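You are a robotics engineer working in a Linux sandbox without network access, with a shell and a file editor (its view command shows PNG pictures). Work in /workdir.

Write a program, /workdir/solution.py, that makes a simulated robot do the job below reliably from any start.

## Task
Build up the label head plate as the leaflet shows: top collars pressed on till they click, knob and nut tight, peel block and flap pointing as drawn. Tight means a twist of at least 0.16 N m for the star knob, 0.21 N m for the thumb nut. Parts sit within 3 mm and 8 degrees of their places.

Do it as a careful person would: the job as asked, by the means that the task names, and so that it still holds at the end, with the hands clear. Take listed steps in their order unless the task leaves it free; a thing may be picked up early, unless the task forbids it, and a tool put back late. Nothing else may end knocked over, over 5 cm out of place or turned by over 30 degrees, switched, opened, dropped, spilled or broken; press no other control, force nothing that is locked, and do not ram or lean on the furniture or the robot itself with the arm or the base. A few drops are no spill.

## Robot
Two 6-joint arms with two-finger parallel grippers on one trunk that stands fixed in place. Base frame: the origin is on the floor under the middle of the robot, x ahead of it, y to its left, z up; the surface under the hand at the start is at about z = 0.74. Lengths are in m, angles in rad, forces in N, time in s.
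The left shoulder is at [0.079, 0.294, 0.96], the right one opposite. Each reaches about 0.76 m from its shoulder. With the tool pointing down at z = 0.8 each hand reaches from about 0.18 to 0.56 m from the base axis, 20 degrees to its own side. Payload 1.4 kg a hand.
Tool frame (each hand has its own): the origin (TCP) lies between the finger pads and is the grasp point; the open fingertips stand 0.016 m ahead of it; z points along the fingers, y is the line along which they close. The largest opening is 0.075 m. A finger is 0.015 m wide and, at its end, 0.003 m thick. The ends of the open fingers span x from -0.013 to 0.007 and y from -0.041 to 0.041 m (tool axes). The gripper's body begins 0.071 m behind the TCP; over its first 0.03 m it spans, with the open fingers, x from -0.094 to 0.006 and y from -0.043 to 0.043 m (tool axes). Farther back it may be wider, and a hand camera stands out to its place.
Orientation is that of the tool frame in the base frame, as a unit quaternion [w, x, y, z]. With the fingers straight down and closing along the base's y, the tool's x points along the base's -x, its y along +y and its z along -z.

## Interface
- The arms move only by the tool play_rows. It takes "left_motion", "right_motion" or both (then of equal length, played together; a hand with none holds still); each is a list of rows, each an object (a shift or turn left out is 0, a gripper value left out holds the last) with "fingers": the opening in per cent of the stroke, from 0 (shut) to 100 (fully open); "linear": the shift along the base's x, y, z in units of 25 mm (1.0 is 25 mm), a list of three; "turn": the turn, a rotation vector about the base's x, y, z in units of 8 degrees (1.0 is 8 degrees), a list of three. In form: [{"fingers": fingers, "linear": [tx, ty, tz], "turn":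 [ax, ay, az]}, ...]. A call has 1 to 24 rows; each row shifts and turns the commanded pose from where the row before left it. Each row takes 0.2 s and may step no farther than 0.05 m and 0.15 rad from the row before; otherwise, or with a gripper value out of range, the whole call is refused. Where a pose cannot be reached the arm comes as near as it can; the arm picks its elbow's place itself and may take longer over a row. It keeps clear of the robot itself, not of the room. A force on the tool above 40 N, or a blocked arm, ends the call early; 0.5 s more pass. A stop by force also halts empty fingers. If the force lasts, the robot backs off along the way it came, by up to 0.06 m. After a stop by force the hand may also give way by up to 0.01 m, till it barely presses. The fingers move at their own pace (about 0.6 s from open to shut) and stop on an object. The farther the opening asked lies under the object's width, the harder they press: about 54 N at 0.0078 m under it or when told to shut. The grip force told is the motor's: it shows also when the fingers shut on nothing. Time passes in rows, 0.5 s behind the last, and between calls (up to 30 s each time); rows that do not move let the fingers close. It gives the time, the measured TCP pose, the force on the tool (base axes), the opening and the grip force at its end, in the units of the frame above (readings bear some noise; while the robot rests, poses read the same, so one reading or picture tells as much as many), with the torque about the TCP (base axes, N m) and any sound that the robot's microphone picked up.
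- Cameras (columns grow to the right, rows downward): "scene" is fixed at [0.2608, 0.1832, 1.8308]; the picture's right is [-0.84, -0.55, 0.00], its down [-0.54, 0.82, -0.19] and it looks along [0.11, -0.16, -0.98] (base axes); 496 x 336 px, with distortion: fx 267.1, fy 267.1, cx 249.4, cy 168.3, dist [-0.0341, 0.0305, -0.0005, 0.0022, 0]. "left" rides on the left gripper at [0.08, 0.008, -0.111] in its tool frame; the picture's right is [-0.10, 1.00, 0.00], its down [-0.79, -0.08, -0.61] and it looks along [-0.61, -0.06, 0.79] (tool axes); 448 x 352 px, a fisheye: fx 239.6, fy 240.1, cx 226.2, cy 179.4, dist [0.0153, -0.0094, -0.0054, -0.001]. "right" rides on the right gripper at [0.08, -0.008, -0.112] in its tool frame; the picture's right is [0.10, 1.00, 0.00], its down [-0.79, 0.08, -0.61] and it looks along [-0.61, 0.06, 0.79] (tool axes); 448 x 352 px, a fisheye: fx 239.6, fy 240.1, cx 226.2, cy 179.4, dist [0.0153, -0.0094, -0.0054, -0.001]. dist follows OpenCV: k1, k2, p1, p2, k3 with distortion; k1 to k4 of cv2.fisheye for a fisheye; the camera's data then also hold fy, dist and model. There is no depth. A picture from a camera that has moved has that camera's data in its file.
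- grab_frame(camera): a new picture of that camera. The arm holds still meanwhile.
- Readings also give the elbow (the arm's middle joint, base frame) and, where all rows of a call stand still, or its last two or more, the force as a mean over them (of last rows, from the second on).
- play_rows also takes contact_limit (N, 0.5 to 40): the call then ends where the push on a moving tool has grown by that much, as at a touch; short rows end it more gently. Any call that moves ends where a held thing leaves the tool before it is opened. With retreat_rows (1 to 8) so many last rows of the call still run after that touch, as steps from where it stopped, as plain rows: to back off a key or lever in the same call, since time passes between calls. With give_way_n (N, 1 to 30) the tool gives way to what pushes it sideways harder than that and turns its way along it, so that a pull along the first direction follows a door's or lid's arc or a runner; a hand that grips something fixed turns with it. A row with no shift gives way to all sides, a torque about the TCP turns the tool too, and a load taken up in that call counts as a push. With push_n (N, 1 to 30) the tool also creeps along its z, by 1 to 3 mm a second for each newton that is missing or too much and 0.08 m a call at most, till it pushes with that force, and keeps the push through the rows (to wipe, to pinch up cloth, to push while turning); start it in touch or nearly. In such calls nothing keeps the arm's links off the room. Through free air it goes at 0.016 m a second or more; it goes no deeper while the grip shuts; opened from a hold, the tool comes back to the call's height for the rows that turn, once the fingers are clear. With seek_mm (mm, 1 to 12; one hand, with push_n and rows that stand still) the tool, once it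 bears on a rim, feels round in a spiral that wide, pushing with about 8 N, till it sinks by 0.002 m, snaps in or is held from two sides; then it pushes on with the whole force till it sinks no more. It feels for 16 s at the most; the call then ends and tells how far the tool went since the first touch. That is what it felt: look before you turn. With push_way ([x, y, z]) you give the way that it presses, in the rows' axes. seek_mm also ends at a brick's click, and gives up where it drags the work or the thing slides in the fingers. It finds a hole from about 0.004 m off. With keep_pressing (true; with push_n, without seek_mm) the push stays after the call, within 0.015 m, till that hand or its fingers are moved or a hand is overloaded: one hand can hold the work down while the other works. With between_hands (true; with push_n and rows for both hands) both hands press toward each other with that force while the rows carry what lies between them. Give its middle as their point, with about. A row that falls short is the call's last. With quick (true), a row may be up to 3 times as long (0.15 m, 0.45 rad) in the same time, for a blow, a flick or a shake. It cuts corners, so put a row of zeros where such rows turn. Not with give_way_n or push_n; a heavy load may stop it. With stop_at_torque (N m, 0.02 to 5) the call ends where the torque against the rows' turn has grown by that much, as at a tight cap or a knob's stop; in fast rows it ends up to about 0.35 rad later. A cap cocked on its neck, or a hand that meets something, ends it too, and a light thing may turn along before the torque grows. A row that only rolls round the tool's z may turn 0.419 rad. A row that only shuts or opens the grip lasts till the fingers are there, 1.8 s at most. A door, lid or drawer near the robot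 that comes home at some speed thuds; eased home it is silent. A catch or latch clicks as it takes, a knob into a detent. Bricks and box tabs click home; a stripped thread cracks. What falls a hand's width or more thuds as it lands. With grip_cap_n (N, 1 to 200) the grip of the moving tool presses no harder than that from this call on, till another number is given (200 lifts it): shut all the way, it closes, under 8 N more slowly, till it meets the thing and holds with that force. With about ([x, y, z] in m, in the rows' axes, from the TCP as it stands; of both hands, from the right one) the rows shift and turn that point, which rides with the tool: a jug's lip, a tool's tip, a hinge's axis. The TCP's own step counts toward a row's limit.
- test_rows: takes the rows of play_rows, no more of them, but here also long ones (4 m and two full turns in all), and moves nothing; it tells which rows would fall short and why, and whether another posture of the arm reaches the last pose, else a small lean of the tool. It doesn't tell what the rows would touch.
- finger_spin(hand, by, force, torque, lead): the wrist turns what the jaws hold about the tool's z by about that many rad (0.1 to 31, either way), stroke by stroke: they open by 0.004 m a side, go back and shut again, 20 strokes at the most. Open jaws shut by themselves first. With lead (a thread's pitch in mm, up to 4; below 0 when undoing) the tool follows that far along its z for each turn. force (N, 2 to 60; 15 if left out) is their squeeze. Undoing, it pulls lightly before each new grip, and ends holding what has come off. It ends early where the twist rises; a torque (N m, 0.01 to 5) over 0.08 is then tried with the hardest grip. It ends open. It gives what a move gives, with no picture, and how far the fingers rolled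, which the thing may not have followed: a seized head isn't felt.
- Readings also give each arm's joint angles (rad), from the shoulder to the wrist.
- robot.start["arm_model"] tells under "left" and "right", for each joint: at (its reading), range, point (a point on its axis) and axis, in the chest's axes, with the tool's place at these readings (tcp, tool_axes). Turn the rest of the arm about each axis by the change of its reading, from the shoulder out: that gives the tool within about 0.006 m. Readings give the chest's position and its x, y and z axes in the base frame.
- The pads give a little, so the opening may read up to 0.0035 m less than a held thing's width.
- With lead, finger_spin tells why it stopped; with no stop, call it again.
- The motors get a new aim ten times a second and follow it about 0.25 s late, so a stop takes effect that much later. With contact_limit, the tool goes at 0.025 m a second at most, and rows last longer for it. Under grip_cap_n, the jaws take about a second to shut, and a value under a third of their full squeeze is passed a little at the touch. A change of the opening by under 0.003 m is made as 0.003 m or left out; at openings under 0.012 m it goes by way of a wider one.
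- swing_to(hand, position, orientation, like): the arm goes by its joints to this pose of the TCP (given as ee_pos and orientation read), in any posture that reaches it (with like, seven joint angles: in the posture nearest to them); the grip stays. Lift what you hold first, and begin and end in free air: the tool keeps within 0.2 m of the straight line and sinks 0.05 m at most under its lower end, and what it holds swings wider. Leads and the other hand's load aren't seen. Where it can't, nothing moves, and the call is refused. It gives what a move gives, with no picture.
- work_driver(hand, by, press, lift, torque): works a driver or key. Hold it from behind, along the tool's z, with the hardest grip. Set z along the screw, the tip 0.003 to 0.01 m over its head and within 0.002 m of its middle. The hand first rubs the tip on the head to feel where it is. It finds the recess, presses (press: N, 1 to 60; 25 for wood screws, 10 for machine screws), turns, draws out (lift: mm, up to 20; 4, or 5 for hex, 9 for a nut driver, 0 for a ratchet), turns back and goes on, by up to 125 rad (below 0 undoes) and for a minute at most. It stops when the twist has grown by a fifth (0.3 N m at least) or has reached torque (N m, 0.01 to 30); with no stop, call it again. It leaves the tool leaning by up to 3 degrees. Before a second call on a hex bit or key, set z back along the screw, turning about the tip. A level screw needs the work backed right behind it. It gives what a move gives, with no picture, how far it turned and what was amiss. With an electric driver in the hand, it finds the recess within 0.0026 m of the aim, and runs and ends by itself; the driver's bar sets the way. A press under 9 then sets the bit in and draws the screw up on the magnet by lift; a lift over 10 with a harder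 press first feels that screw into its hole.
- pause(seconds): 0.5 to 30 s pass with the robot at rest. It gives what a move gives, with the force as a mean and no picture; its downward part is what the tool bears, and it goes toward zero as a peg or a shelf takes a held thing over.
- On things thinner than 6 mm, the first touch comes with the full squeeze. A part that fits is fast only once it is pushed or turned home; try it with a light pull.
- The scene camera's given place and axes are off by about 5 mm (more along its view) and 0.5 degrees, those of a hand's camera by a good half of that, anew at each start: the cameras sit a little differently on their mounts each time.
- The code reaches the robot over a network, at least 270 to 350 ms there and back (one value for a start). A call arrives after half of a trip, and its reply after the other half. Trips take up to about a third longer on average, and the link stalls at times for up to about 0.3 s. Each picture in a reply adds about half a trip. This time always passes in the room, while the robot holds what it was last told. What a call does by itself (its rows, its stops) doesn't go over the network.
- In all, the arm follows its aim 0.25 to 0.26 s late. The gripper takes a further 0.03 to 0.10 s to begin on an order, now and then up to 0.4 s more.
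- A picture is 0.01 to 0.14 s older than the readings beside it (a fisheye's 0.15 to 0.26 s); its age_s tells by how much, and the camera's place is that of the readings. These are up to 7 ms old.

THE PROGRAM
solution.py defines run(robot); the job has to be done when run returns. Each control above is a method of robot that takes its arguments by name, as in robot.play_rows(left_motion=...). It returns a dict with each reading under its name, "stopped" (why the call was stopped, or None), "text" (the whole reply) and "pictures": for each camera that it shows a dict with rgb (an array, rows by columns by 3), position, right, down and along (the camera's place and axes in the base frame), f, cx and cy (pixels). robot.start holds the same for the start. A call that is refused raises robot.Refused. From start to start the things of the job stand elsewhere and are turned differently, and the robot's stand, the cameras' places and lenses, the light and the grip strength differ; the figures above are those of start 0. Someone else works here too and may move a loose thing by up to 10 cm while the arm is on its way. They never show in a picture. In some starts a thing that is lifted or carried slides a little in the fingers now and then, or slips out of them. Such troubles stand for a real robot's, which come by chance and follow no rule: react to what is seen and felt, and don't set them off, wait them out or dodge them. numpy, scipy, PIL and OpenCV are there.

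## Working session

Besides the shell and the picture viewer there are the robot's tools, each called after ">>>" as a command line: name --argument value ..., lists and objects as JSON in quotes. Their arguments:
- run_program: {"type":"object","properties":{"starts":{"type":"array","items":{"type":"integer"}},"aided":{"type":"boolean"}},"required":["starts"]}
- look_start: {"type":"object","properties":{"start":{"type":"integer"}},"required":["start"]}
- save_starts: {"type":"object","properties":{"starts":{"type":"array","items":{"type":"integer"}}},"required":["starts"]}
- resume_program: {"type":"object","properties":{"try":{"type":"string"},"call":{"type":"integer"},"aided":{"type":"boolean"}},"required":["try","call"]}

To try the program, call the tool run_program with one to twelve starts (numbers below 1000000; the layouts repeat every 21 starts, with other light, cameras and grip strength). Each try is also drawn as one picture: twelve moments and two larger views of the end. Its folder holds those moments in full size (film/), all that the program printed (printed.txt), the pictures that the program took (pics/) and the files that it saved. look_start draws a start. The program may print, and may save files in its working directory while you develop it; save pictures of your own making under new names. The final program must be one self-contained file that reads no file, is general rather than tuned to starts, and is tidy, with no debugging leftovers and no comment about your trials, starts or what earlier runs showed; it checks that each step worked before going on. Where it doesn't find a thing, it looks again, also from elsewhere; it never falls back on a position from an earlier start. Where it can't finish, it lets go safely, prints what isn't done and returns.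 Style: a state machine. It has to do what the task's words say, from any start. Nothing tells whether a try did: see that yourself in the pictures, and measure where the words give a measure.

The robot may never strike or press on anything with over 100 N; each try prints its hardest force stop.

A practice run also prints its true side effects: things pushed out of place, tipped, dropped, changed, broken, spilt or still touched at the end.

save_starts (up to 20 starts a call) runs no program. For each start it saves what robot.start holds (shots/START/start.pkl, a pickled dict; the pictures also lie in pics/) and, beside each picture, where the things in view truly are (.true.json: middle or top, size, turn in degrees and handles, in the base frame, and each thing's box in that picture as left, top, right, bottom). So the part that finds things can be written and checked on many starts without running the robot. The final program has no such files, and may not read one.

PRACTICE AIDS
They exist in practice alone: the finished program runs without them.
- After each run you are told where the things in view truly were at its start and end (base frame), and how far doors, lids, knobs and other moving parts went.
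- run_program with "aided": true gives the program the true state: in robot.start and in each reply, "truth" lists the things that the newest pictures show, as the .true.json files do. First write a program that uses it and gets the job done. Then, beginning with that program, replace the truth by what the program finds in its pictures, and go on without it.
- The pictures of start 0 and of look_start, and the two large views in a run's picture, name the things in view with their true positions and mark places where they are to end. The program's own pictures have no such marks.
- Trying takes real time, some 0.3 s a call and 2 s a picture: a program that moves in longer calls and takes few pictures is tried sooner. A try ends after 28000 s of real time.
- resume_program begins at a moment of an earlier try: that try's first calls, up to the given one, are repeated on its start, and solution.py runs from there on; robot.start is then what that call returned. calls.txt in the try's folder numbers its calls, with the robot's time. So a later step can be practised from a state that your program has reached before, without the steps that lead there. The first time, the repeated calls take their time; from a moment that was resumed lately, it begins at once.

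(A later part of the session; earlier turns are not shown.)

```bash
cd /workdir && wc -l src/*.py && cat src/00_head.py src/10_geometry.py src/20_belief.py src/30_shapes.py
```

```text
    13 src/00_head.py
   181 src/10_geometry.py
   119 src/20_belief.py
   236 src/30_shapes.py
   363 src/40_vision.py
   188 src/50_arm.py
   257 src/60_bench.py
   270 src/70_plan.py
   185 src/80_skills.py
   351 src/90_job.py
  2163 total
"""Builds up the label head plate in the order of its leaflet."""

import collections
import enum
import itertools
import math

import cv2
import numpy as np
from scipy.ndimage import gaussian_filter1d
from scipy.spatial import ConvexHull
from scipy.spatial.transform import Rotation

# ----------------------------------------------------------------------------------------------
# Geometry
# ----------------------------------------------------------------------------------------------

MM = 0.001
DEG = math.pi / 180
UP = np.array([0.0, 0.0, 1.0])
TOOL_DOWN = np.diag([-1.0, 1.0, -1.0])


def rotation(vector):
    return cv2.Rodrigues(np.asarray(vector, float))[0]


def rotation_vector(matrix):
    return Rotation.from_matrix(matrix).as_rotvec()


def wrap(angle, period=2 * math.pi):
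    return (angle + period / 2) % period - period / 2


def unit(vectors):
    return vectors / np.maximum(np.linalg.norm(vectors, axis=-1, keepdims=True), 1e-12)


def direction(angle):
    return np.array([math.cos(angle), math.sin(angle), 0.0])


def bearing(vector):
    return math.atan2(vector[1], vector[0])


def angle_between(first, second):
    return math.acos(np.clip(unit(first) @ unit(second), -1, 1))


class Pose:
    """A rigid placement: rotation matrix R and position p."""

    def __init__(self, R, p):
        self.R, self.p = np.array(R, float), np.array(p, float)

    @classmethod
    def level(cls, position, yaw=0.0):
        return cls(rotation(UP * yaw), position)

    @classmethod
    def tool(cls, position, heading, tilt=0.0):
        """Fingers down, their tips leaning by tilt towards heading, the camera on the other side."""
        return cls(rotation(UP * heading) @ rotation([0, -tilt, 0]) @ TOOL_DOWN, position)

    def __matmul__(self, other):
        return Pose(self.R @ other.R, self.R @ other.p + self.p)

    def inverse(self):
        return Pose(self.R.T, -self.R.T @ self.p)

    def apply(self, points):
        return np.asarray(points) @ self.R.T + self.p

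    def local(self, points):
        return (np.asarray(points) - self.p) @ self.R

    def shifted(self, shift):
        return Pose(self.R, self.p + shift)

    def raised(self, height):
        return self.shifted(UP * height)

    def turned(self, point, angle):
        """Turned about the vertical through the point."""
        return Pose.level(point, angle) @ self.shifted(-point)

    def nudged(self, twist):
        return Pose(rotation(twist[3:]) @ self.R, self.p + twist[:3])

    def twist_to(self, other):
        return np.r_[other.p - self.p, rotation_vector(other.R @ self.R.T)]

    @property
    def yaw(self):
        return bearing(self.R[:, 0])

    @property
    def lean(self):
        return angle_between(self.R[:, 2], UP)


class Solid:
    """A convex volume around the given corners."""

    def __init__(self, corners):
        self.corners = np.asarray(corners, float)
        planes = np.unique(ConvexHull(self.corners).equations.round(6), axis=0)
        self.normals, self.offsets = planes[:, :3], planes[:, 3]

    def distance(self, points):
        """A lower bound of each point's distance; negative inside."""
        return (points @ self.normals.T + self.offsets).max(axis=-1)

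    def hides(self, eye, points, margin):
        """Whether the volume, grown by margin, lies between the eye and each point."""
        start = self.normals @ eye + self.offsets - margin
        slope = (points - eye) @ self.normals.T
        crossing = -start / np.where(np.abs(slope) < 1e-12, 1e-12, slope)
        enter = np.where(slope < 0, crossing, 0.0).max(axis=-1)
        leave = np.where(slope >= 0, crossing, 1.0).min(axis=-1)
        return np.maximum(enter, 0.0) < np.minimum(leave, 1.0)


class Chain:
    """Nominal kinematics of one arm: a turret, three parallel pitch joints, a yaw and a roll."""

    JOINTS = [0, 1, 3, 4, 5, 6]

    def __init__(self, model, chest):
        self.zero = np.array(model["at"])[self.JOINTS]
        self.limits = np.array(model["range"])[self.JOINTS]
        self.points = chest.apply(np.array(model["point"])[self.JOINTS])
        self.axes = unit(np.array(model["axis"])[self.JOINTS] @ chest.R.T)
        axes = Rotation.from_matrix(np.array(model["tool_axes"]).T).as_matrix()
        self.tool = chest @ Pose(axes, model["tcp"])
        self.base = self.points[0]
        self.outward = np.cross(self.axes[1], UP)
        wrist = self.points[5] + self.axes[5] * ((self.points[4] - self.points[5]) @ self.axes[5])
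        self.wrist_in_tool = self.tool.local(wrist)
        flat = [complex((p - self.base) @ self.outward, p[2]) for p in (*self.points[1:4], wrist)]
        self.shoulder = flat[0]
        self.links = np.diff(flat)
        self.wrist_zero = self._wrist_angles(self.tool.R, self.outward)

    def frames(self, joints):
        """The tool's pose, and each joint's point and axis."""
        link, points, axes = Pose(np.eye(3), np.zeros(3)), [], []
        for point, axis, angle in zip(self.points, self.axes, joints - self.zero):
            points.append(link.apply(point))
            axes.append(link.R @ axis)
            turn = rotation(axis * angle)
            link = link @ Pose(turn, point - turn @ point)
        return link @ self.tool, np.array(points), np.array(axes)

    def forward(self, joints):
        return self.frames(joints)[0]

    @staticmethod
    def _wrist_angles(R, outward):
        """Pitch, sideways swing and roll of the tool relative to the arm's plane."""
        across = np.cross(UP, outward)
        along = R[:, 2]
        return np.array([math.atan2(along @ outward, -along[2]),
                         math.asin(np.clip(along @ across, -1, 1)),
                         math.atan2(R[:, 0] @ across, R[:, 1] @ across)])

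    def solve(self, pose):
        """Elbow-up joint angles for a pose, and the stretch that is left (below 0: out of reach)."""
        wrist = pose.apply(self.wrist_in_tool) - self.base * [1, 1, 0]
        outward = unit(wrist * [1, 1, 0])
        pitch, swing, roll = self._wrist_angles(pose.R, outward) - self.wrist_zero
        span = complex(wrist @ outward, wrist[2]) - self.shoulder - self.links[2] * np.exp(1j * pitch)
        upper, fore = np.abs(self.links[:2])
        spare = upper + fore - abs(span)
        rise = math.acos(np.clip((upper ** 2 + abs(span) ** 2 - fore ** 2) / (2 * upper * abs(span)), -1, 1))
        upper_link = span / abs(span) * np.exp(1j * rise) * upper
        first = np.angle(upper_link / self.links[0])
        second = np.angle((span - upper_link) / self.links[1])
        signs = np.sign([self.axes[0] @ UP, -1, -1, -1, self.axes[4] @ self.outward,
                         self.axes[5] @ self.tool.R[:, 2]])
        change = [wrap(bearing(outward) - bearing(self.outward)), first, second - first, pitch - second,
                  swing, roll]
        joints = self.zero + signs * change
        joints[5] = wrap(joints[5])
        return joints, spare

    def limited(self, joints):
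        return np.clip(joints, self.limits[:, 0] + 2.5 * DEG, self.limits[:, 1] - 2.5 * DEG)

    def room(self, joints):
        """The least angle to a joint's stop."""
        return min((joints - self.limits[:, 0]).min(), (self.limits[:, 1] - joints).min())


# ----------------------------------------------------------------------------------------------
# Belief: one Kalman filter over the arms' calibration and the poses of all things
# ----------------------------------------------------------------------------------------------

def spread(across, vertical, lean, yaw):
    """Standard deviations of a pose, given in mm and degrees."""
    return np.array([across * MM, across * MM, vertical * MM, lean * DEG, lean * DEG, yaw * DEG])


class Variable:
    """Six numbers of the belief: a Pose or a vector."""

    def __init__(self, value, slot):
        self.value, self.slot = value, slot

    def set(self, origin, change):
        self.value = origin.nudged(change) if isinstance(origin, Pose) else origin + change


class Belief:
    def __init__(self):
        self.variables = []
        self.covariance = np.zeros((0, 0))

    def new(self, value, sigma):
        size = len(self.covariance)
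        variable = Variable(value, slice(size, size + 6))
        self.variables.append(variable)
        self.covariance = np.pad(self.covariance, (0, 6))
        self.loosen(variable, sigma)
        return variable

    def loosen(self, variable, sigma):
        self.covariance[variable.slot, variable.slot] += np.diag(np.square(sigma))

    def fade(self, variable, kept, sigma):
        """Keeps only a share of each number's past; the rest is new and unknown by sigma."""
        self.covariance[variable.slot] *= kept[:, None]
        self.covariance[:, variable.slot] *= kept
        self.loosen(variable, sigma * np.sqrt(1 - kept ** 2))

    def reset(self, variable, value, sigma):
        variable.value = value
        self.fade(variable, np.zeros(6), sigma)

    def redefine(self, variable, function, inputs):
        """Makes the variable stand for a pose that is a function of other variables."""
        jacobian = self.jacobian(function, inputs)
        variable.value = function()
        self.covariance[variable.slot] = jacobian @ self.covariance
        self.covariance[:, variable.slot] = self.covariance @ jacobian.T

    def jacobian(self, function, inputs, step=1e-5):
        jacobian, pose = np.zeros((6, len(self.covariance))), function()
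        for variable in inputs:
            origin = variable.value
            for column, change in enumerate(np.eye(6) * step, variable.slot.start):
                variable.set(origin, change)
                jacobian[:, column] = pose.twist_to(function()) / step
            variable.value = origin
        return jacobian

    def uncertainty(self, function, inputs):
        jacobian = self.jacobian(function, inputs)
        return jacobian @ self.covariance @ jacobian.T

    def fuse(self, function, inputs, measured, information, slope=np.zeros(6)):
        """Takes in a measurement of a pose, whose cost is quadratic in the twist from `measured`."""
        origins = [variable.value for variable in self.variables]
        change = np.zeros(len(self.covariance))
        for _ in range(2):
            jacobian = self.jacobian(function, inputs)
            shared = self.covariance @ jacobian.T
            gain = shared @ np.linalg.inv(np.eye(6) + information @ jacobian @ shared)
            change = -gain @ (slope + information @ (measured.twist_to(function()) - jacobian @ change))
            for variable, origin in zip(self.variables, origins):
                variable.set(origin, change[variable.slot])
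        self.covariance -= gain @ information @ shared.T
        self.covariance = (self.covariance + self.covariance.T) / 2


class Thing:
    """A rigid thing that stands free, sits on another thing or is held by an arm."""

    def __init__(self, shape, belief):
        self.shape, self.belief = shape, belief
        self.variable = belief.new(Pose.level(np.zeros(3)), np.zeros(6))
        self.parent = None
        self.found = False

    @property
    def pose(self):
        return self.parent.pose @ self.variable.value if self.parent else self.variable.value

    @property
    def inputs(self):
        return {self.variable} | (self.parent.inputs if self.parent else set())

    def put(self, pose, sigma, parent=None):
        self.parent, self.found = parent, True
        self.belief.reset(self.variable, pose, sigma)

    def attach(self, parent):
        """Hands the thing over to another parent, right where it is."""
        if parent:
            self.belief.redefine(self.variable, lambda: parent.pose.inverse() @ self.pose,
                                 self.inputs | parent.inputs)
        else:
            self.belief.redefine(self.variable, lambda: self.pose, self.inputs)
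        self.parent = parent

    def loosen(self, sigma):
        self.belief.loosen(self.variable, sigma)

    def constrain(self, pose, sigma):
        """Takes in what is known of the pose in the parent's frame; an infinite sigma leaves it open."""
        self.belief.fuse(lambda: self.variable.value, {self.variable}, pose, np.diag(1 / np.square(sigma)))


# ----------------------------------------------------------------------------------------------
# Shapes (sizes in mm; a part's origin is under the middle of its hole, the plate's on its top face)
# ----------------------------------------------------------------------------------------------

TABLE = 0.740
TRAY_FLOOR = TABLE + 4 * MM
TRAY_RIM = TABLE + 14 * MM
PLATE_TOP = TABLE + 15 * MM
TIPPED = 7 * DEG


def circle(diameter, x=0.0, y=0.0, sides=28):
    angles = np.arange(sides) * 2 * math.pi / sides
    return np.c_[np.cos(angles), np.sin(angles)] * diameter / 2 / math.cos(math.pi / sides) + [x, y]


def star(radius, swell, lobes, sides=40):
    angles = np.arange(sides) * 2 * math.pi / sides
    return np.c_[np.cos(angles), np.sin(angles)] * (radius + swell * np.cos(lobes * angles))[:, None]


def rectangle(length, width, x=0.0, y=0.0):
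    return np.array([[-1, -1], [1, -1], [1, 1], [-1, 1]]) * [length / 2, width / 2] + [x, y]


def at_height(points, height):
    return np.c_[points[:, :2], np.full(len(points), height)]


def trace(corners, spacing):
    """Evenly spaced points on a counter-clockwise polygon, with their outward normals."""
    points, normals = [], []
    for start, end in zip(corners, np.roll(corners, -1, axis=0)):
        count = max(1, round(np.linalg.norm(end - start) / spacing))
        points += [start + (end - start) * (k + 0.5) / count for k in range(count)]
        normals += [np.cross(unit(end - start), UP)] * count
    return np.array(points), np.array(normals)


def ring_edges(points, normals, soft):
    return points, normals, np.cross(UP, normals), np.full(len(points), soft)


class Prism(Solid):
    def __init__(self, outline, low, high, bevel=0.0, spacing=2.5):
        outline = np.asarray(outline, float) * MM
        self.low, self.high, self.bevel = low * MM, high * MM, bevel * MM
        self.top = at_height(outline, self.high)
        super().__init__(np.r_[self.top, at_height(outline, self.low)])
        self.rim, self.outward = trace(self.top, spacing * MM)
        self.side_normals = np.cross(unit(np.roll(self.top, -1, axis=0) - self.top), UP)
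        self.levels = np.arange(self.low + spacing * MM, self.high - spacing * MM / 2, spacing * MM)

    def edges(self, eye, creases):
        """Points, outward normals and tangents of the edges that show, and which are bevels seen face on."""
        found = []
        for level, way in ((self.high, UP), (self.low, -UP)):
            rim = at_height(self.rim, level)
            frontal, above = ((eye - rim) * self.outward).sum(axis=1), (eye - rim) @ way
            side, end, bevel = frontal > 0, above > 0, frontal + above > 0
            outline = rim - self.bevel * np.where((bevel != end)[:, None], self.outward, way)
            middle = rim - self.bevel * (self.outward + way) / 2
            found += [ring_edges(outline[side != end], self.outward[side != end], False),
                      ring_edges(middle[side & end & creases], self.outward[side & end & creases], True)]
        front = ((eye - self.top) * self.side_normals).sum(axis=1) > 0
        for k in np.flatnonzero(front != np.roll(front, 1)):
            count = len(self.levels)
            normal = unit(self.side_normals[k] + self.side_normals[k - 1])
            found.append((np.c_[np.tile(self.top[k, :2], (count, 1)), self.levels],
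                          np.tile(normal, (count, 1)), np.tile(UP, (count, 1)), np.zeros(count, bool)))
        return map(np.concatenate, zip(*found))


class Shape:
    """Prisms with holes in their underside, and the same in their top unless `top_holes` are given. It looks the
    same after a turn by `period`, and upside down if `reversible`. `colour` is its brightness, warmth and
    greenness relative to the table."""

    def __init__(self, name, prisms, holes=(), top_holes=None, period=0.0, colour=None, reversible=False, extras=()):
        self.name, self.prisms, self.period, self.colour = name, prisms, period * DEG, colour
        self.reversible, self.oblong = reversible, period == 360
        self.solids = prisms + list(extras)
        self.height = max(prism.high for prism in prisms)
        ends = (holes, 0.0), (holes if top_holes is None else top_holes, self.height - prisms[-1].bevel / 2)
        self.bottom_holes, self.top_holes = ([ring_edges(*trace(at_height(hole * MM, level), 2 * MM), True)
                                              for hole in outlines] for outlines, level in ends)
        self.corners = np.vstack([solid.corners for solid in self.solids])
        self.surface = np.vstack([at_height(prism.rim[::2], level) for prism in self.solids
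                                  for level in np.arange(prism.high, max(prism.low, -MM), -10 * MM)])
        self.middle = (self.corners.min(axis=0) + self.corners.max(axis=0)) / 2
        self.radius = np.linalg.norm(self.corners[:, :2], axis=1).max()

    def underside(self, pose):
        return pose.apply(self.corners)[:, 2].min()

    def lying(self, attitude, point):
        """The pose in which the shape, turned to this attitude, rests on the point."""
        pose = Pose(attitude, point - attitude @ self.middle)
        return pose.raised(point[2] - self.underside(pose))

    def level_attitudes(self, step, flipped=False):
        """The upright attitudes whose outlines differ by about `step`, and if asked those upside down."""
        period = math.pi if self is PLATE else self.period
        yaws = np.linspace(0, period, max(1, round(period / max(step / self.radius, 6 * DEG))), False)
        rolls = [0, math.pi][:1 + (flipped and not self.reversible)]
        return Rotation.from_euler("ZX", list(itertools.product(yaws, rolls))).as_matrix()

    def tipped_attitudes(self):
        """A grid of the other ways in which it may come to lie."""
        if self.oblong:
            return Rotation.from_euler("ZYX", list(itertools.product(
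                range(0, 360, round(0.6 / self.radius)), (-12, 0, 12), range(0, 180 if self.reversible else 360, 45))),
                degrees=True).as_matrix()
        return Rotation.from_euler("ZXZ", [
            (yaw, lean, spin) for lean in range(18, 91 if self.reversible else 163, 18)
            for yaw in np.linspace(0, 360, 1 + round(20 * math.sin(lean * DEG)), False)
            for spin in ((0, 24, 48) if self is STAR_KNOB else (0,))], degrees=True).as_matrix()

    def edges(self, eye):
        found = self.top_holes * bool(eye[2] > self.height) + self.bottom_holes * bool(eye[2] < 0)
        for prism in self.prisms:
            points, normals, tangents, soft = prism.edges(eye, self is not PLATE)
            shown = np.ones(len(points), bool)
            for other in self.solids:
                if other is not prism:
                    beside = at_height(points + normals * MM, 0) + UP * np.clip(
                        points[:, 2:], prism.low + MM, prism.high - MM)
                    shown &= ~other.hides(eye, points, -0.2 * MM) & (other.distance(beside) > 0)
            found.append((points[shown], normals[shown], tangents[shown], soft[shown]))
        return map(np.concatenate, zip(*found))


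POSTS = [(-118, 46), (-78, -42), (-22, 46)]
PIN, STUD, FLAP_POST, SHAFT = (-4, -44), (50, -44), (116, -44), (92, 42)
DIGITS = [(-91.2, 28.8), (-51.3, -61.1), (4.8, 27.4)]

PLATE = Shape("plate", [Prism(rectangle(300, 170), -10, 0, spacing=5)], period=360, extras=[
    *(Prism(circle(10, *post, sides=8), 0, 53) for post in POSTS),
    Prism(circle(8, *PIN, sides=8), 0, 25.5), Prism(circle(8, *STUD, sides=8), 0, 33),
    Prism(rectangle(8, 8, *FLAP_POST), 0, 29.5),
    Prism(rectangle(12, 12, *SHAFT), 0, 33), Prism(circle(8, *SHAFT, sides=8), 33, 53)])
FLAT_COLLAR = Shape("flat collar", [Prism(circle(36.2), 0, 12, bevel=0.5)], [circle(10.6, sides=16)],
                    colour=(0.72, 0.08, -0.09), reversible=True)
GUIDE_ROLLER = Shape("guide roller", [Prism(circle(23), 0, 26, bevel=0.5)], [circle(10.6, sides=16)],
                     colour=(-1.05, 0.04, -0.09), reversible=True)
CLIP_COLLAR = Shape("clip-on collar", [Prism(circle(36), 0, 5), Prism(circle(22), 5, 19, bevel=0.6)],
                    [circle(10.6, sides=16)], [], colour=(0.55, 0.08, -0.09))
DRIVE_ROLLER = Shape("drive roller", [Prism(circle(44), 0, 34)], [rectangle(13, 13)],
                     period=90, colour=(0.0, -0.41, -0.01), reversible=True)
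CLAMP_DISC = Shape("clamp disc", [Prism(circle(34.3), 0, 9, bevel=0.65)], [circle(8.8, sides=16)],
                   colour=(0.36, 0.06, -0.08), reversible=True)
STAR_KNOB = Shape("star knob", [Prism(circle(18), 0, 8), Prism(star(17, 2, 5), 8, 19, bevel=0.55)],
                  [circle(9, sides=16)], [circle(11.3, sides=16)], period=72, colour=(-0.75, 0.07, -0.09))
PEEL_BLOCK = Shape("peel block",
                   [Prism([(-18, -12.25), (89.5, -12.25), (89.5, -6), (68, 12.25), (-18, 12.25)], 0, 18)],
                   [circle(8.4, sides=16), circle(8.4, 54, sides=16)], period=360, colour=(0.04, 0.10, -0.09))
THUMB_NUT = Shape("thumb nut", [Prism(circle(16), 0, 6), Prism(circle(27.3), 6, 16)], [circle(9, sides=16)],
                  colour=(-0.18, 0.46, 0.02))
FLAP = Shape("flap", [Prism(rectangle(40.5, 3, 30.25), 1, 25), Prism(circle(21.9), 0, 26, bevel=0.5)],
             [rectangle(8.5, 8.5)], period=360, colour=(0.15, 0.25, -0.11), reversible=True)

FINGER = np.array([(7, 0, 16), (7, 3, 16), (-5, 0, 16), (-5, 3, 16), (7, 25, -54), (7, 25, -70), (7, 0, -70),
                   (-60, 0, -60), (-60, 25, -60), (-20, 0, -3)]) * MM
FINGERS = [Solid(FINGER), Solid(FINGER * [1, -1, 1])]
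PALM = Solid(np.array([(x, y, z) for x in (-94, 8) for y in (-62, 62) for z in (-64, -170)]) * MM)
HAND_CAMERA = Solid(np.array([(x, y, z) for x in (62, 100) for y in (-22, 22) for z in (-102, -140)]) * MM)
PAD = np.array([0, 0, 10]) * MM


def hand_solids(tool, gap):
    half = tool.R[:, 1] * gap / 2
    return [(FINGERS[0], tool.shifted(half)), (FINGERS[1], tool.shifted(-half)), (PALM, tool)]


def grip_at(point, heading, tilt=0.0):
    """The tool's pose with the ends of its pads on both sides of the point."""
    tool = Pose.tool(point, heading, tilt)
    return tool.shifted(-tool.R @ PAD)


class Grip:
    """Where a shape is taken, what the opening then reads, the headings that suit it (None: any), and how
    high the fingertips stay over its underside."""

    def __init__(self, x, height, width, headings=None, clearance=1.5):
        self.point, self.width, self.clearance = np.array([x, 0, height]) * MM, width * MM, clearance * MM
        self.headings = headings and np.array(headings) * DEG


GRIPS = {FLAT_COLLAR: Grip(0, 8, 34.3), GUIDE_ROLLER: Grip(0, 17, 21.5), CLIP_COLLAR: Grip(0, 15, 20.8, clearance=8.5),
         DRIVE_ROLLER: Grip(0, 22, 42.8), CLAMP_DISC: Grip(0, 7.5, 32), STAR_KNOB: Grip(0, 13, 34.4),
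         PEEL_BLOCK: Grip(27, 11, 23.6, [0, 180]), THUMB_NUT: Grip(0, 11, 26.5),
         FLAP: Grip(0, 16, 20.8, [0, 180, 12, -12, 160, -160, 144, -144])}


def tipped_grip(shape, pose, skew):
    """A level grip across the widest prism of a tipped part, turned from square by `skew` degrees."""
    prism = max(shape.prisms, key=lambda prism: np.ptp(prism.top[:, 1]))
    heading = skew + bearing(pose.R[:, 0 if shape.oblong else 2]) / DEG
    closing = direction((heading + 90) * DEG) @ pose.R
    heading -= pose.yaw / DEG * shape.oblong
    spans = shape.corners @ closing
    grip = Grip(GRIPS[shape].point[0] / MM, (prism.low + prism.high) / 2 / MM, np.ptp(spans) / MM - 1.5,
                [heading, heading + 180] if shape.oblong or pose.lean < math.pi - TIPPED else None, 2.0)
    grip.point += closing * ((spans.min() + spans.max()) / 2 - grip.point @ closing)
    return grip


class Step:
    """One step of the leaflet. The part meets posts at the heights `entries`, slides down to `rest`
    and ends at `seat`. `yaws` are the turns on the plate that are right (None: any). While it feels for
    a post, it rocks by `rocking` degrees for each millimetre that it circles."""

    def __init__(self, shape, place, entries, seat, rest=None, yaws=None, rocking=0.0, clicks=False, twist=None):
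        self.shape, self.place, self.entries = shape, np.array([*place, 0]) * MM, np.array(entries) * MM
        self.seat, self.rest = seat * MM, (seat if rest is None else rest) * MM
        self.any_yaw = yaws is None
        self.yaws = np.array(range(0, 360, 10) if yaws is None else yaws) * DEG
        self.rocking, self.clicks, self.twist = rocking * DEG / MM, clicks, twist

    def on_plate(self, height, yaw=0.0):
        return Pose.level(self.place + UP * height, yaw)


THREAD_PITCH = 1.25 * MM
LEAFLET = [*(Step(FLAT_COLLAR, post, [53], 0) for post in POSTS),
           *(Step(GUIDE_ROLLER, post, [53], 12) for post in POSTS),
           *(Step(CLIP_COLLAR, post, [53], 38, rest=39, clicks=True) for post in POSTS),
           Step(DRIVE_ROLLER, SHAFT, [53, 33], 0, yaws=[0, 90, 180, 270], rocking=2.5),
           Step(CLAMP_DISC, SHAFT, [53], 34),
           Step(STAR_KNOB, SHAFT, [53], 43, rest=51, twist=0.16),
           Step(PEEL_BLOCK, PIN, [33, 25.5], 0, yaws=[0], rocking=0.8),
           Step(THUMB_NUT, STUD, [33], 18, rest=25, twist=0.21),
           Step(FLAP, FLAP_POST, [29.5], 0, yaws=[0], rocking=2.5)]
```

```bash
cd /workdir && cat src/40_vision.py
```

```text
# ----------------------------------------------------------------------------------------------
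# Vision: fitting a shape's edges to a hand camera's picture
# ----------------------------------------------------------------------------------------------

FIT_FLOOR = np.diag(np.square(spread(0.15, 0.3, 0.05, 0.05)))
VIEW_DOUBT = np.diag(np.square(spread(0.8, 0.8, 1, 1)))
SIZE_DOUBT = 0.07
PATCH = np.array([[0, 0, 0], [2, 0, 0], [-2, 0, 0], [0, 2, 0], [0, -2, 0]]) * MM
PLATE_CONTRAST = np.array([-0.6, 1.35, -0.4])


def camera_pose(picture):
    axes = np.column_stack([picture["right"], picture["down"], picture["along"]])
    return Pose(Rotation.from_matrix(axes).as_matrix(), picture["position"])


def is_table(colours):
    return (colours @ [-1.0, 2.0, -1.0] > 0.055 * (colours.sum(axis=-1) + 20)) & (colours[..., 1] > colours[..., 0])


class View:
    """One fisheye picture. Points are given in the camera's frame."""

    def __init__(self, arm, picture):
        self.arm = arm
        self.image = np.asarray(picture["rgb"], np.float32)
        self.focal = np.array([picture["f"], picture["fy"]])
        self.centre = np.array([picture["cx"], picture["cy"]])
        self.warp = np.r_[1.0, picture["dist"]][::-1]
        self.joints, self.gap = arm.joints, arm.gap
        colours = cv2.blur(self.image, (5, 5))[::4, ::4].reshape(-1, 3)
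        self.table_colour = np.median(colours[is_table(colours)] if is_table(colours).any() else colours, axis=0)

    @property
    def camera(self):
        """Where the picture was taken, by all that is known now."""
        return self.arm.pose_at(self.joints) @ self.arm.mount.value

    def project(self, points):
        off_axis = np.maximum(np.hypot(points[..., 0], points[..., 1]), 1e-9)
        angle = np.minimum(np.arctan2(off_axis, points[..., 2]), 1.3)
        scale = angle * np.polyval(self.warp, angle ** 2) / off_axis
        return points[..., :2] * scale[..., None] * self.focal + self.centre

    def sample(self, pixels):
        grid = pixels.astype(np.float32).reshape(len(pixels), -1, 2)
        colours = cv2.remap(self.image, grid, None, cv2.INTER_LINEAR, borderMode=cv2.BORDER_REPLICATE)
        return colours.reshape(*pixels.shape[:-1], 3)

    def colour_miss(self, colours, shape):
        """How unlike the shape's colour the colours are; up to 1 counts as alike."""
        red, green, blue = np.moveaxis(np.log((colours + 5) / (self.table_colour + 5)), -1, 0)
        seen = np.stack([(red + green + blue) / 3, (red - blue) / 2, (2 * green - red - blue) / 4], axis=-1)
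        leeway = [0.6, 0.1 + 0.3 * abs(shape.colour[1]), 0.08]
        return np.linalg.norm((seen - shape.colour) / leeway, axis=-1)

    def framed(self, pixels, border=4):
        size = np.array(self.image.shape[1::-1])
        inside = ((pixels > border) & (pixels < size - 1 - border)).all(axis=-1)
        return inside & (np.linalg.norm((pixels - self.centre) / self.focal, axis=-1) < 1.0)

    def shows(self, points, things=(), margin=1.5 * MM):
        """Whether each point is in the picture, with neither the hand nor the things before it."""
        shown = self.framed(self.project(points))
        solids = hand_solids(self.arm.mount.value.inverse(), self.gap)
        to_camera = self.camera.inverse()
        solids += [(solid, pose) for thing in things for pose in [to_camera @ thing.pose]
                   for solid in thing.shape.solids]
        for solid, pose in solids:
            shown &= ~solid.hides(pose.local(np.zeros(3)), pose.local(points), margin)
        return shown

    def find_edges(self, pixels, normals, soft, reach, contrast):
        """How far along its normal the likeliest edge lies from each pixel, and how strong it is.

        A soft edge may show as a step or as a line."""
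        steps = np.arange(-reach - 3, reach + 3.1, 0.5)
        sideways = normals[:, None, None, ::-1] * [1, -1] * np.array([-1.0, 0.0, 1.0])[:, None]
        lines = pixels[:, None, None] + normals[:, None, None] * steps[:, None, None] + sideways
        colours = self.sample(lines).mean(axis=2)
        change = 2 * gaussian_filter1d(colours, 1.5, axis=1, order=1)
        strength = np.linalg.norm(change, axis=2) / math.sqrt(3) if contrast is None else change @ contrast
        if soft.any():
            slope, curve = (gaussian_filter1d(colours[soft], 2.0, axis=1, order=k, truncate=6) for k in (1, 2))
            strength[soft] = 2 * np.sqrt((slope ** 2 + (1.6 * curve) ** 2).mean(axis=2))
        before, middle, after = strength[:, 5:-7], strength[:, 6:-6], strength[:, 7:-5]
        peaks = np.where((middle >= before) & (middle > after), np.maximum(middle, 0), 0)
        best = np.arange(len(pixels)), (np.sqrt(peaks) / (1 + (steps[6:-6] / reach) ** 2)).argmax(axis=1)
        bend = np.minimum(before[best] - 2 * middle[best] + after[best], -1e-6)
        return steps[6:-6][best[1]] + np.clip(0.25 * (before[best] - after[best]) / bend, -0.5, 0.5), peaks[best]


class Fit:
    """The pose of a shape in the camera's frame that suits both the picture and a prior guess."""

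    def __init__(self, view, shape, guess, covariance, reaches, others=(), may_lean=False):
        self.view, self.shape, self.pose = view, shape, guess
        self.turns = np.eye(3) if may_lean or shape is PLATE else np.outer(*[view.camera.R[2]] * 2)
        self.information, self.slope = np.zeros((6, 6)), np.zeros(6)
        self.count, self.share, self.quality, self.surprise = 0, 0.0, 0.0, 0.0
        for reach in reaches:
            if not self._match(reach, others):
                self.quality = 0.0
                return
            for _ in range(3):
                self._weigh(0.12 * reach + 0.05)
                away = guess.twist_to(self.pose)
                goal = covariance @ np.linalg.solve(np.eye(6) + self.information @ covariance,
                                                    self.information @ away - self.slope)
                self.pose = guess.nudged(goal)
        misses = self._weigh(0.4)
        away = guess.twist_to(self.pose)
        self.surprise = math.sqrt(away @ np.linalg.solve(covariance + self.doubt, away))
        self.quality = np.average(self.strong & (np.abs(misses) < 0.8 + 0.5 * self.soft), weights=1 - 0.6 * self.soft)

    def _match(self, reach, others):
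        points, outward, tangents, soft = self.shape.edges(self.pose.local(np.zeros(3)))
        shown = self.view.shows(self.pose.apply(points), others)
        self.expected = shown.sum()
        if self.shape is PLATE and reach < 3 and shown.any():
            within, beyond = (self.view.sample(self.view.project(self.pose.apply(points + side * outward)[:, None] + PATCH))
                              .mean(axis=1) for side in (-7 * MM, 7 * MM))
            shown &= is_table(beyond) & (is_table(within) | ((beyond - within) @ PLATE_CONTRAST > 12))
        self.count, self.share = shown.sum(), shown.mean()
        if self.count < 12:
            return False
        self.points, self.soft = points[shown], soft[shown]
        pixels, beside, ahead = (self.view.project(self.pose.apply(self.points + offset * 0.1 * MM))
                                 for offset in (0, outward[shown], tangents[shown]))
        self.normals = unit(ahead - pixels)[:, ::-1] * [1, -1]
        self.normals *= np.sign(((beside - pixels) * self.normals).sum(axis=1))[:, None]
        contrast = PLATE_CONTRAST if self.shape is PLATE else None
        offsets, strength = self.view.find_edges(pixels, self.normals, self.soft, reach, contrast)
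        self.edges = pixels + self.normals * offsets[:, None]
        self.strong = (strength > 2.0) & self.view.framed(self.edges)
        self.trust = self.strong * strength / (strength + 4.0) * (1 - 0.6 * self.soft)
        return True

    def _weigh(self, scale):
        points = self.pose.apply(self.points)
        misses, *moved = (((self.view.project(points + shift) - self.edges) * self.normals).sum(axis=1)
                          for shift in (0, *np.eye(3) * 1e-5))
        gradient = (np.column_stack(moved) - misses[:, None]) / 1e-5
        rows = np.c_[gradient, np.cross(points - self.pose.p, gradient) @ self.turns]
        weights = self.trust / (scale ** 2 + misses ** 2)
        self.information, self.slope = rows.T @ (rows * weights[:, None]), rows.T @ (misses * weights)
        return misses

    @property
    def doubt(self):
        """The error that more edge points would not lessen, most of it in the distance told by size."""
        depth = np.r_[self.pose.p * np.linalg.norm(self.pose.p), np.zeros(3)] * SIZE_DOUBT
        return FIT_FLOOR + np.outer(depth, depth) * (self.shape is not PLATE)

    @property
    def colour_miss(self):
        inner = self.pose.apply(0.75 * self.points + 0.25 * self.shape.middle)
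        return self.view.colour_miss(np.median(self.view.sample(self.view.project(inner)), axis=0), self.shape)

    @property
    def good(self):
        if self.shape is PLATE:
            return self.quality > 0.86 and self.count > max(25, 0.35 * self.expected)
        return self.quality > 0.5 and self.colour_miss < 1

    @property
    def plausible(self):
        """Good enough for a part that is known to be near: shade or glare may have changed its colour."""
        return self.quality > 0.5 and self.colour_miss < 1.8

    def fuse_into(self, thing):
        arm = self.view.arm
        damping = np.linalg.inv(np.eye(6) + self.information @ self.doubt)
        thing.belief.fuse(lambda: arm.camera.inverse() @ thing.pose, thing.inputs | arm.camera_inputs,
                          self.pose, damping @ self.information, damping @ self.slope)


def fit_near(view, shape, guess, covariance, others=(), may_lean=False):
    """Fits a shape near a pose in the camera's frame, searching as widely as that pose is unsure."""
    shift, turn = (math.sqrt(np.trace(block)) for block in (covariance[:3, :3], covariance[3:, 3:]))
    blur = (shift + turn * shape.radius / 2) / np.linalg.norm(guess.p) * view.focal[0]
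    reaches = [reach for reach in (30, 20, 12, 7, 4) if reach < 2.5 * blur] + [2.5, 2]
    return Fit(view, shape, guess, covariance, reaches, others, may_lean)


def in_camera_axes(view, sigma, frame=None):
    """The covariance of a pose with these standard deviations along a frame's axes, or else the table's."""
    axes = np.kron(np.eye(2), view.camera.R.T @ (frame.pose.R if frame else np.eye(3)))
    return axes @ np.diag(np.square(sigma)) @ axes.T


def fit_thing(view, thing, others=(), slack=np.zeros(6)):
    """Fits a thing where it is believed to be, or as far from there as the slack allows."""
    def relative():
        return view.arm.camera.inverse() @ thing.pose

    covariance = thing.belief.uncertainty(relative, thing.inputs | view.arm.camera_inputs)
    covariance += in_camera_axes(view, slack, thing.parent)
    return fit_near(view, thing.shape, relative(), covariance, others, slack[4] > 0 or thing.pose.lean > TIPPED)


class Overhead:
    """A picture's edges, redrawn on a level plane and sorted by their direction."""

    DIRECTIONS = 16

    def __init__(self, view, height, pitch, half, contrast=None):
        self.view, self.camera, self.height, self.pitch = view, view.camera, height, pitch
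        self.size = 2 * round(half / pitch)
        self.corner = self.camera.p[:2] - half
        cells = np.moveaxis(np.mgrid[:self.size, :self.size], 0, -1)
        points = self.camera.local(self.points(cells.reshape(-1, 2)))
        self.image = cv2.GaussianBlur(view.sample(view.project(points).reshape(cells.shape)), (0, 0), 0.8)
        self.shown = view.shows(points, margin=3 * MM).reshape(self.size, self.size)
        slopes = np.stack(np.gradient(self.image, axis=(0, 1)), axis=-1) * 100 / view.table_colour.mean()
        self.edges = []
        for angle in np.arange(self.DIRECTIONS) * 2 * math.pi / self.DIRECTIONS:
            along, across = (slopes @ direction(angle + turn)[:2] for turn in (0, math.pi / 2))
            if contrast is None:
                strength = (np.linalg.norm(along, axis=-1) - np.linalg.norm(across, axis=-1)) / math.sqrt(3)
            else:
                strength = along @ contrast - np.abs(across @ contrast)
            strength = np.maximum(cv2.dilate(strength.astype(np.float32), np.ones((3, 3))), 0) ** 2
            self.edges.append(np.where(self.shown, strength / (strength + 6), 0.2).astype(np.float32))

    def points(self, cells):
        return at_height(self.corner + cells * self.pitch, self.height)

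    def match(self, shape, pose, reach):
        """How well the shape's edges agree with the picture when it is shifted by up to `reach` cells."""
        eye = self.camera.p
        points, outward, tangents, _ = shape.edges(pose.local(eye))
        chosen = np.linspace(0, len(points) - 1, min(len(points), 48)).astype(int)
        rays = [pose.apply(points[chosen] + offset * MM) - eye for offset in (0, outward[chosen], tangents[chosen])]
        cells, beside, ahead = (((eye + ray * (self.height - eye[2]) / ray[:, 2:])[:, :2] - self.corner) / self.pitch
                                for ray in rays)
        normals = (ahead - cells)[:, ::-1] * [1, -1]
        normals *= np.sign(((beside - cells) * normals).sum(axis=1))[:, None]
        kinds = np.round(np.arctan2(normals[:, 1], normals[:, 0]) / (2 * math.pi) * self.DIRECTIONS).astype(int)
        cells = np.round(cells).astype(int) - reach
        side = 2 * reach + 1
        if cells.min() < 0 or cells.max() + side > self.size:
            return np.zeros((side, side))
        return sum(self.edges[kind][i:i + side, j:j + side] for kind, (i, j) in zip(kinds, cells)) / len(cells)

    def tiles(self, shape, side, centre, radius):
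        """The middles of those squares around the centre in which the shape's colour shows."""
        alike = ((self.view.colour_miss(self.image, shape) < 1) & self.shown).astype(np.float32)
        share = cv2.blur(alike, (round(side / self.pitch),) * 2, borderType=cv2.BORDER_CONSTANT)
        grid = np.mgrid[-8:9, -8:9].reshape(2, -1).T * side
        middles = centre[:2] + grid[np.linalg.norm(grid, axis=1) < radius]
        cells = np.clip((middles - self.corner) / self.pitch, 0, self.size - 1).astype(int)
        return middles[share[cells[:, 0], cells[:, 1]] > 0.01]

    def guesses(self, shape, middles, side, count, attitudes=None):
        """The likeliest poses, with their scores, in the squares with these middles; upright ones by default."""
        if attitudes is None:
            attitudes = shape.level_attitudes(4 * self.pitch)
        reach, found = math.ceil(side / 2 / self.pitch), []
        for middle, attitude in itertools.product(at_height(middles, TRAY_FLOOR), attitudes):
            pose = shape.lying(attitude, middle)
            scores = self.match(shape, pose, reach)
            shift = (np.array(np.unravel_index(scores.argmax(), scores.shape)) - reach) * self.pitch
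            found.append((scores.max(), pose.shifted(np.r_[shift, 0])))
        best = []
        for score, pose in sorted(found, key=lambda item: -item[0]):
            if len(best) < count and all(np.linalg.norm(pose.p - other.p) > 6 * self.pitch
                                         or pose.R[:, 2] @ other.R[:, 2] < 0.85 for _, other in best):
                best.append((score, pose))
        return best


def digit_contrast(view, pose):
    """The contrast of the faintest post number that a plate at this pose would show."""
    patch = np.mgrid[-3:4, -3:4].reshape(2, -1).T * 2.0
    patches = [pose.apply(at_height((patch + digit) * MM, 0)) for digit in DIGITS]
    greys = [view.sample(view.project(points)).mean(axis=1) for points in patches if view.shows(points).all()]
    if len(greys) < 2:
        return 0.0
    return min(np.percentile(grey, 88) - np.percentile(grey, 10) for grey in greys) / view.table_colour.mean()


def sight_plate(view, others=(), expected_yaw=None):
    """Finds the plate anywhere in a picture. Its numbers tell its ends apart, unless its yaw is expected."""
    overhead = Overhead(view, PLATE_TOP, 4 * MM, 0.6, PLATE_CONTRAST)
    camera, half_turn = view.camera, Pose.level(np.zeros(3), math.pi)
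    covariance = in_camera_axes(view, spread(8, 2, 0.5, 3) if view.arm.calibrated else spread(8, 10, 3, 3))
    for _, guess in overhead.guesses(PLATE, camera.p[None], 0.5, 3):
        fit = fit_near(view, PLATE, camera.inverse() @ guess.raised(PLATE_TOP - guess.p[2]), covariance, others)
        if fit.quality < 0.88 or fit.share < 0.55 or fit.count < 0.7 * fit.expected:
            continue
        ways = [fit.pose, fit.pose @ half_turn]
        if expected_yaw is None:
            right = [digit_contrast(view, way) > 0.3 for way in ways]
        else:
            right = [abs(wrap((camera @ way).yaw - expected_yaw)) < 60 * DEG for way in ways]
        if sum(right) == 1:
            return fit_near(view, PLATE, ways[right.index(True)], covariance / 9, others)
    return None


def sight_parts(view, floor_at, centre, radius):
    """Fits of the upright parts around the centre; where several shapes suit one place, the best wins."""
    overhead, camera, rated = Overhead(view, TRAY_FLOOR + 10 * MM, 1.25 * MM, 0.36), view.camera, []
    covariance = in_camera_axes(view, spread(2, 1.5, 0, 5))
    for shape in GRIPS:
        middles = overhead.tiles(shape, 0.06, centre, radius)
        for score, guess in overhead.guesses(shape, middles, 0.06, 8):
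            guess = guess.raised(floor_at(view, shape, guess) - TRAY_FLOOR)
            if score > 0.55:
                fit = fit_near(view, shape, camera.inverse() @ guess, covariance)
                if fit.good and fit.share > 0.7 and fit.quality + score > 1.35:
                    rated.append((fit.quality + 0.5 * score - 0.3 * fit.colour_miss, fit))
    fits = []
    for _, fit in sorted(rated, key=lambda item: -item[0]):
        if not any(overlap(fit.shape, camera @ fit.pose, other.shape, camera @ other.pose) for other in fits):
            fits.append(fit)
    return fits


def suspects(view, floor_at, shape, centre, radius):
    """Rough poses at which the shape may lie around the centre, whichever way up."""
    overhead = Overhead(view, TRAY_FLOOR + 10 * MM, 1.25 * MM, 0.36)
    middles = overhead.tiles(shape, 0.09, centre, radius)
    for count, attitudes in ((10, shape.level_attitudes(5 * MM, True)), (30, shape.tipped_attitudes())):
        for score, pose in overhead.guesses(shape, middles, 0.09, count, attitudes):
            ray = overhead.camera.p - pose.apply(shape.middle)
            if score > 0.42:
                yield pose.shifted(ray / ray[2] * (floor_at(view, shape, pose) - TRAY_FLOOR))


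def fit_across(views, shape, pose, others):
    """Fits a shape to several pictures, free to lean unless it is level. Gives a rating of about 1, and the pose."""
    level = abs(pose.R[2, 2]) > 0.9999
    depth = np.r_[unit(pose.p - views[0].camera.p) * 12 * MM, np.zeros(3)]
    covariance = np.diag(np.square(spread(3, 3, 0.1 if level else 9, 6))) + np.outer(depth, depth)
    for _ in range(2):
        ratings = []
        for view in views:
            camera = view.camera
            axes = np.kron(np.eye(2), camera.R)
            fit = fit_near(view, shape, camera.inverse() @ pose, axes.T @ (covariance + VIEW_DOUBT) @ axes, others, not level)
            if fit.share > 0.45 and fit.count >= 12:
                ratings.append(fit.quality - 0.3 * max(0.0, fit.colour_miss - 0.7))
                if ratings[0] < 0.5:
                    return 0.0, pose
                information = axes @ np.linalg.solve(np.eye(6) + fit.information @ fit.doubt, fit.information) @ axes.T
                pose = pose.nudged(covariance @ np.linalg.solve(covariance + VIEW_DOUBT, pose.twist_to(camera @ fit.pose)))
                covariance = np.linalg.inv(np.linalg.inv(covariance)
                                           + np.linalg.solve(np.eye(6) + information @ VIEW_DOUBT, information))
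        if len(ratings) < min(2, len(views)):
            return 0.0, pose
        covariance = covariance + VIEW_DOUBT
    return np.mean(ratings) + 0.06 * level, pose


def overlap(shape, pose, other_shape, other_pose):
    """Whether two shapes, seen from above, claim the same place."""
    outline, other = pose.apply(shape.surface)[:, :2], other_pose.apply(other_shape.surface)[:, :2]
    hulls = [cv2.convexHull((points / MM).astype(np.float32)) for points in (outline, other)]
    return cv2.intersectConvexConvex(*hulls)[0] > 0.35 * min(map(cv2.contourArea, hulls))
```

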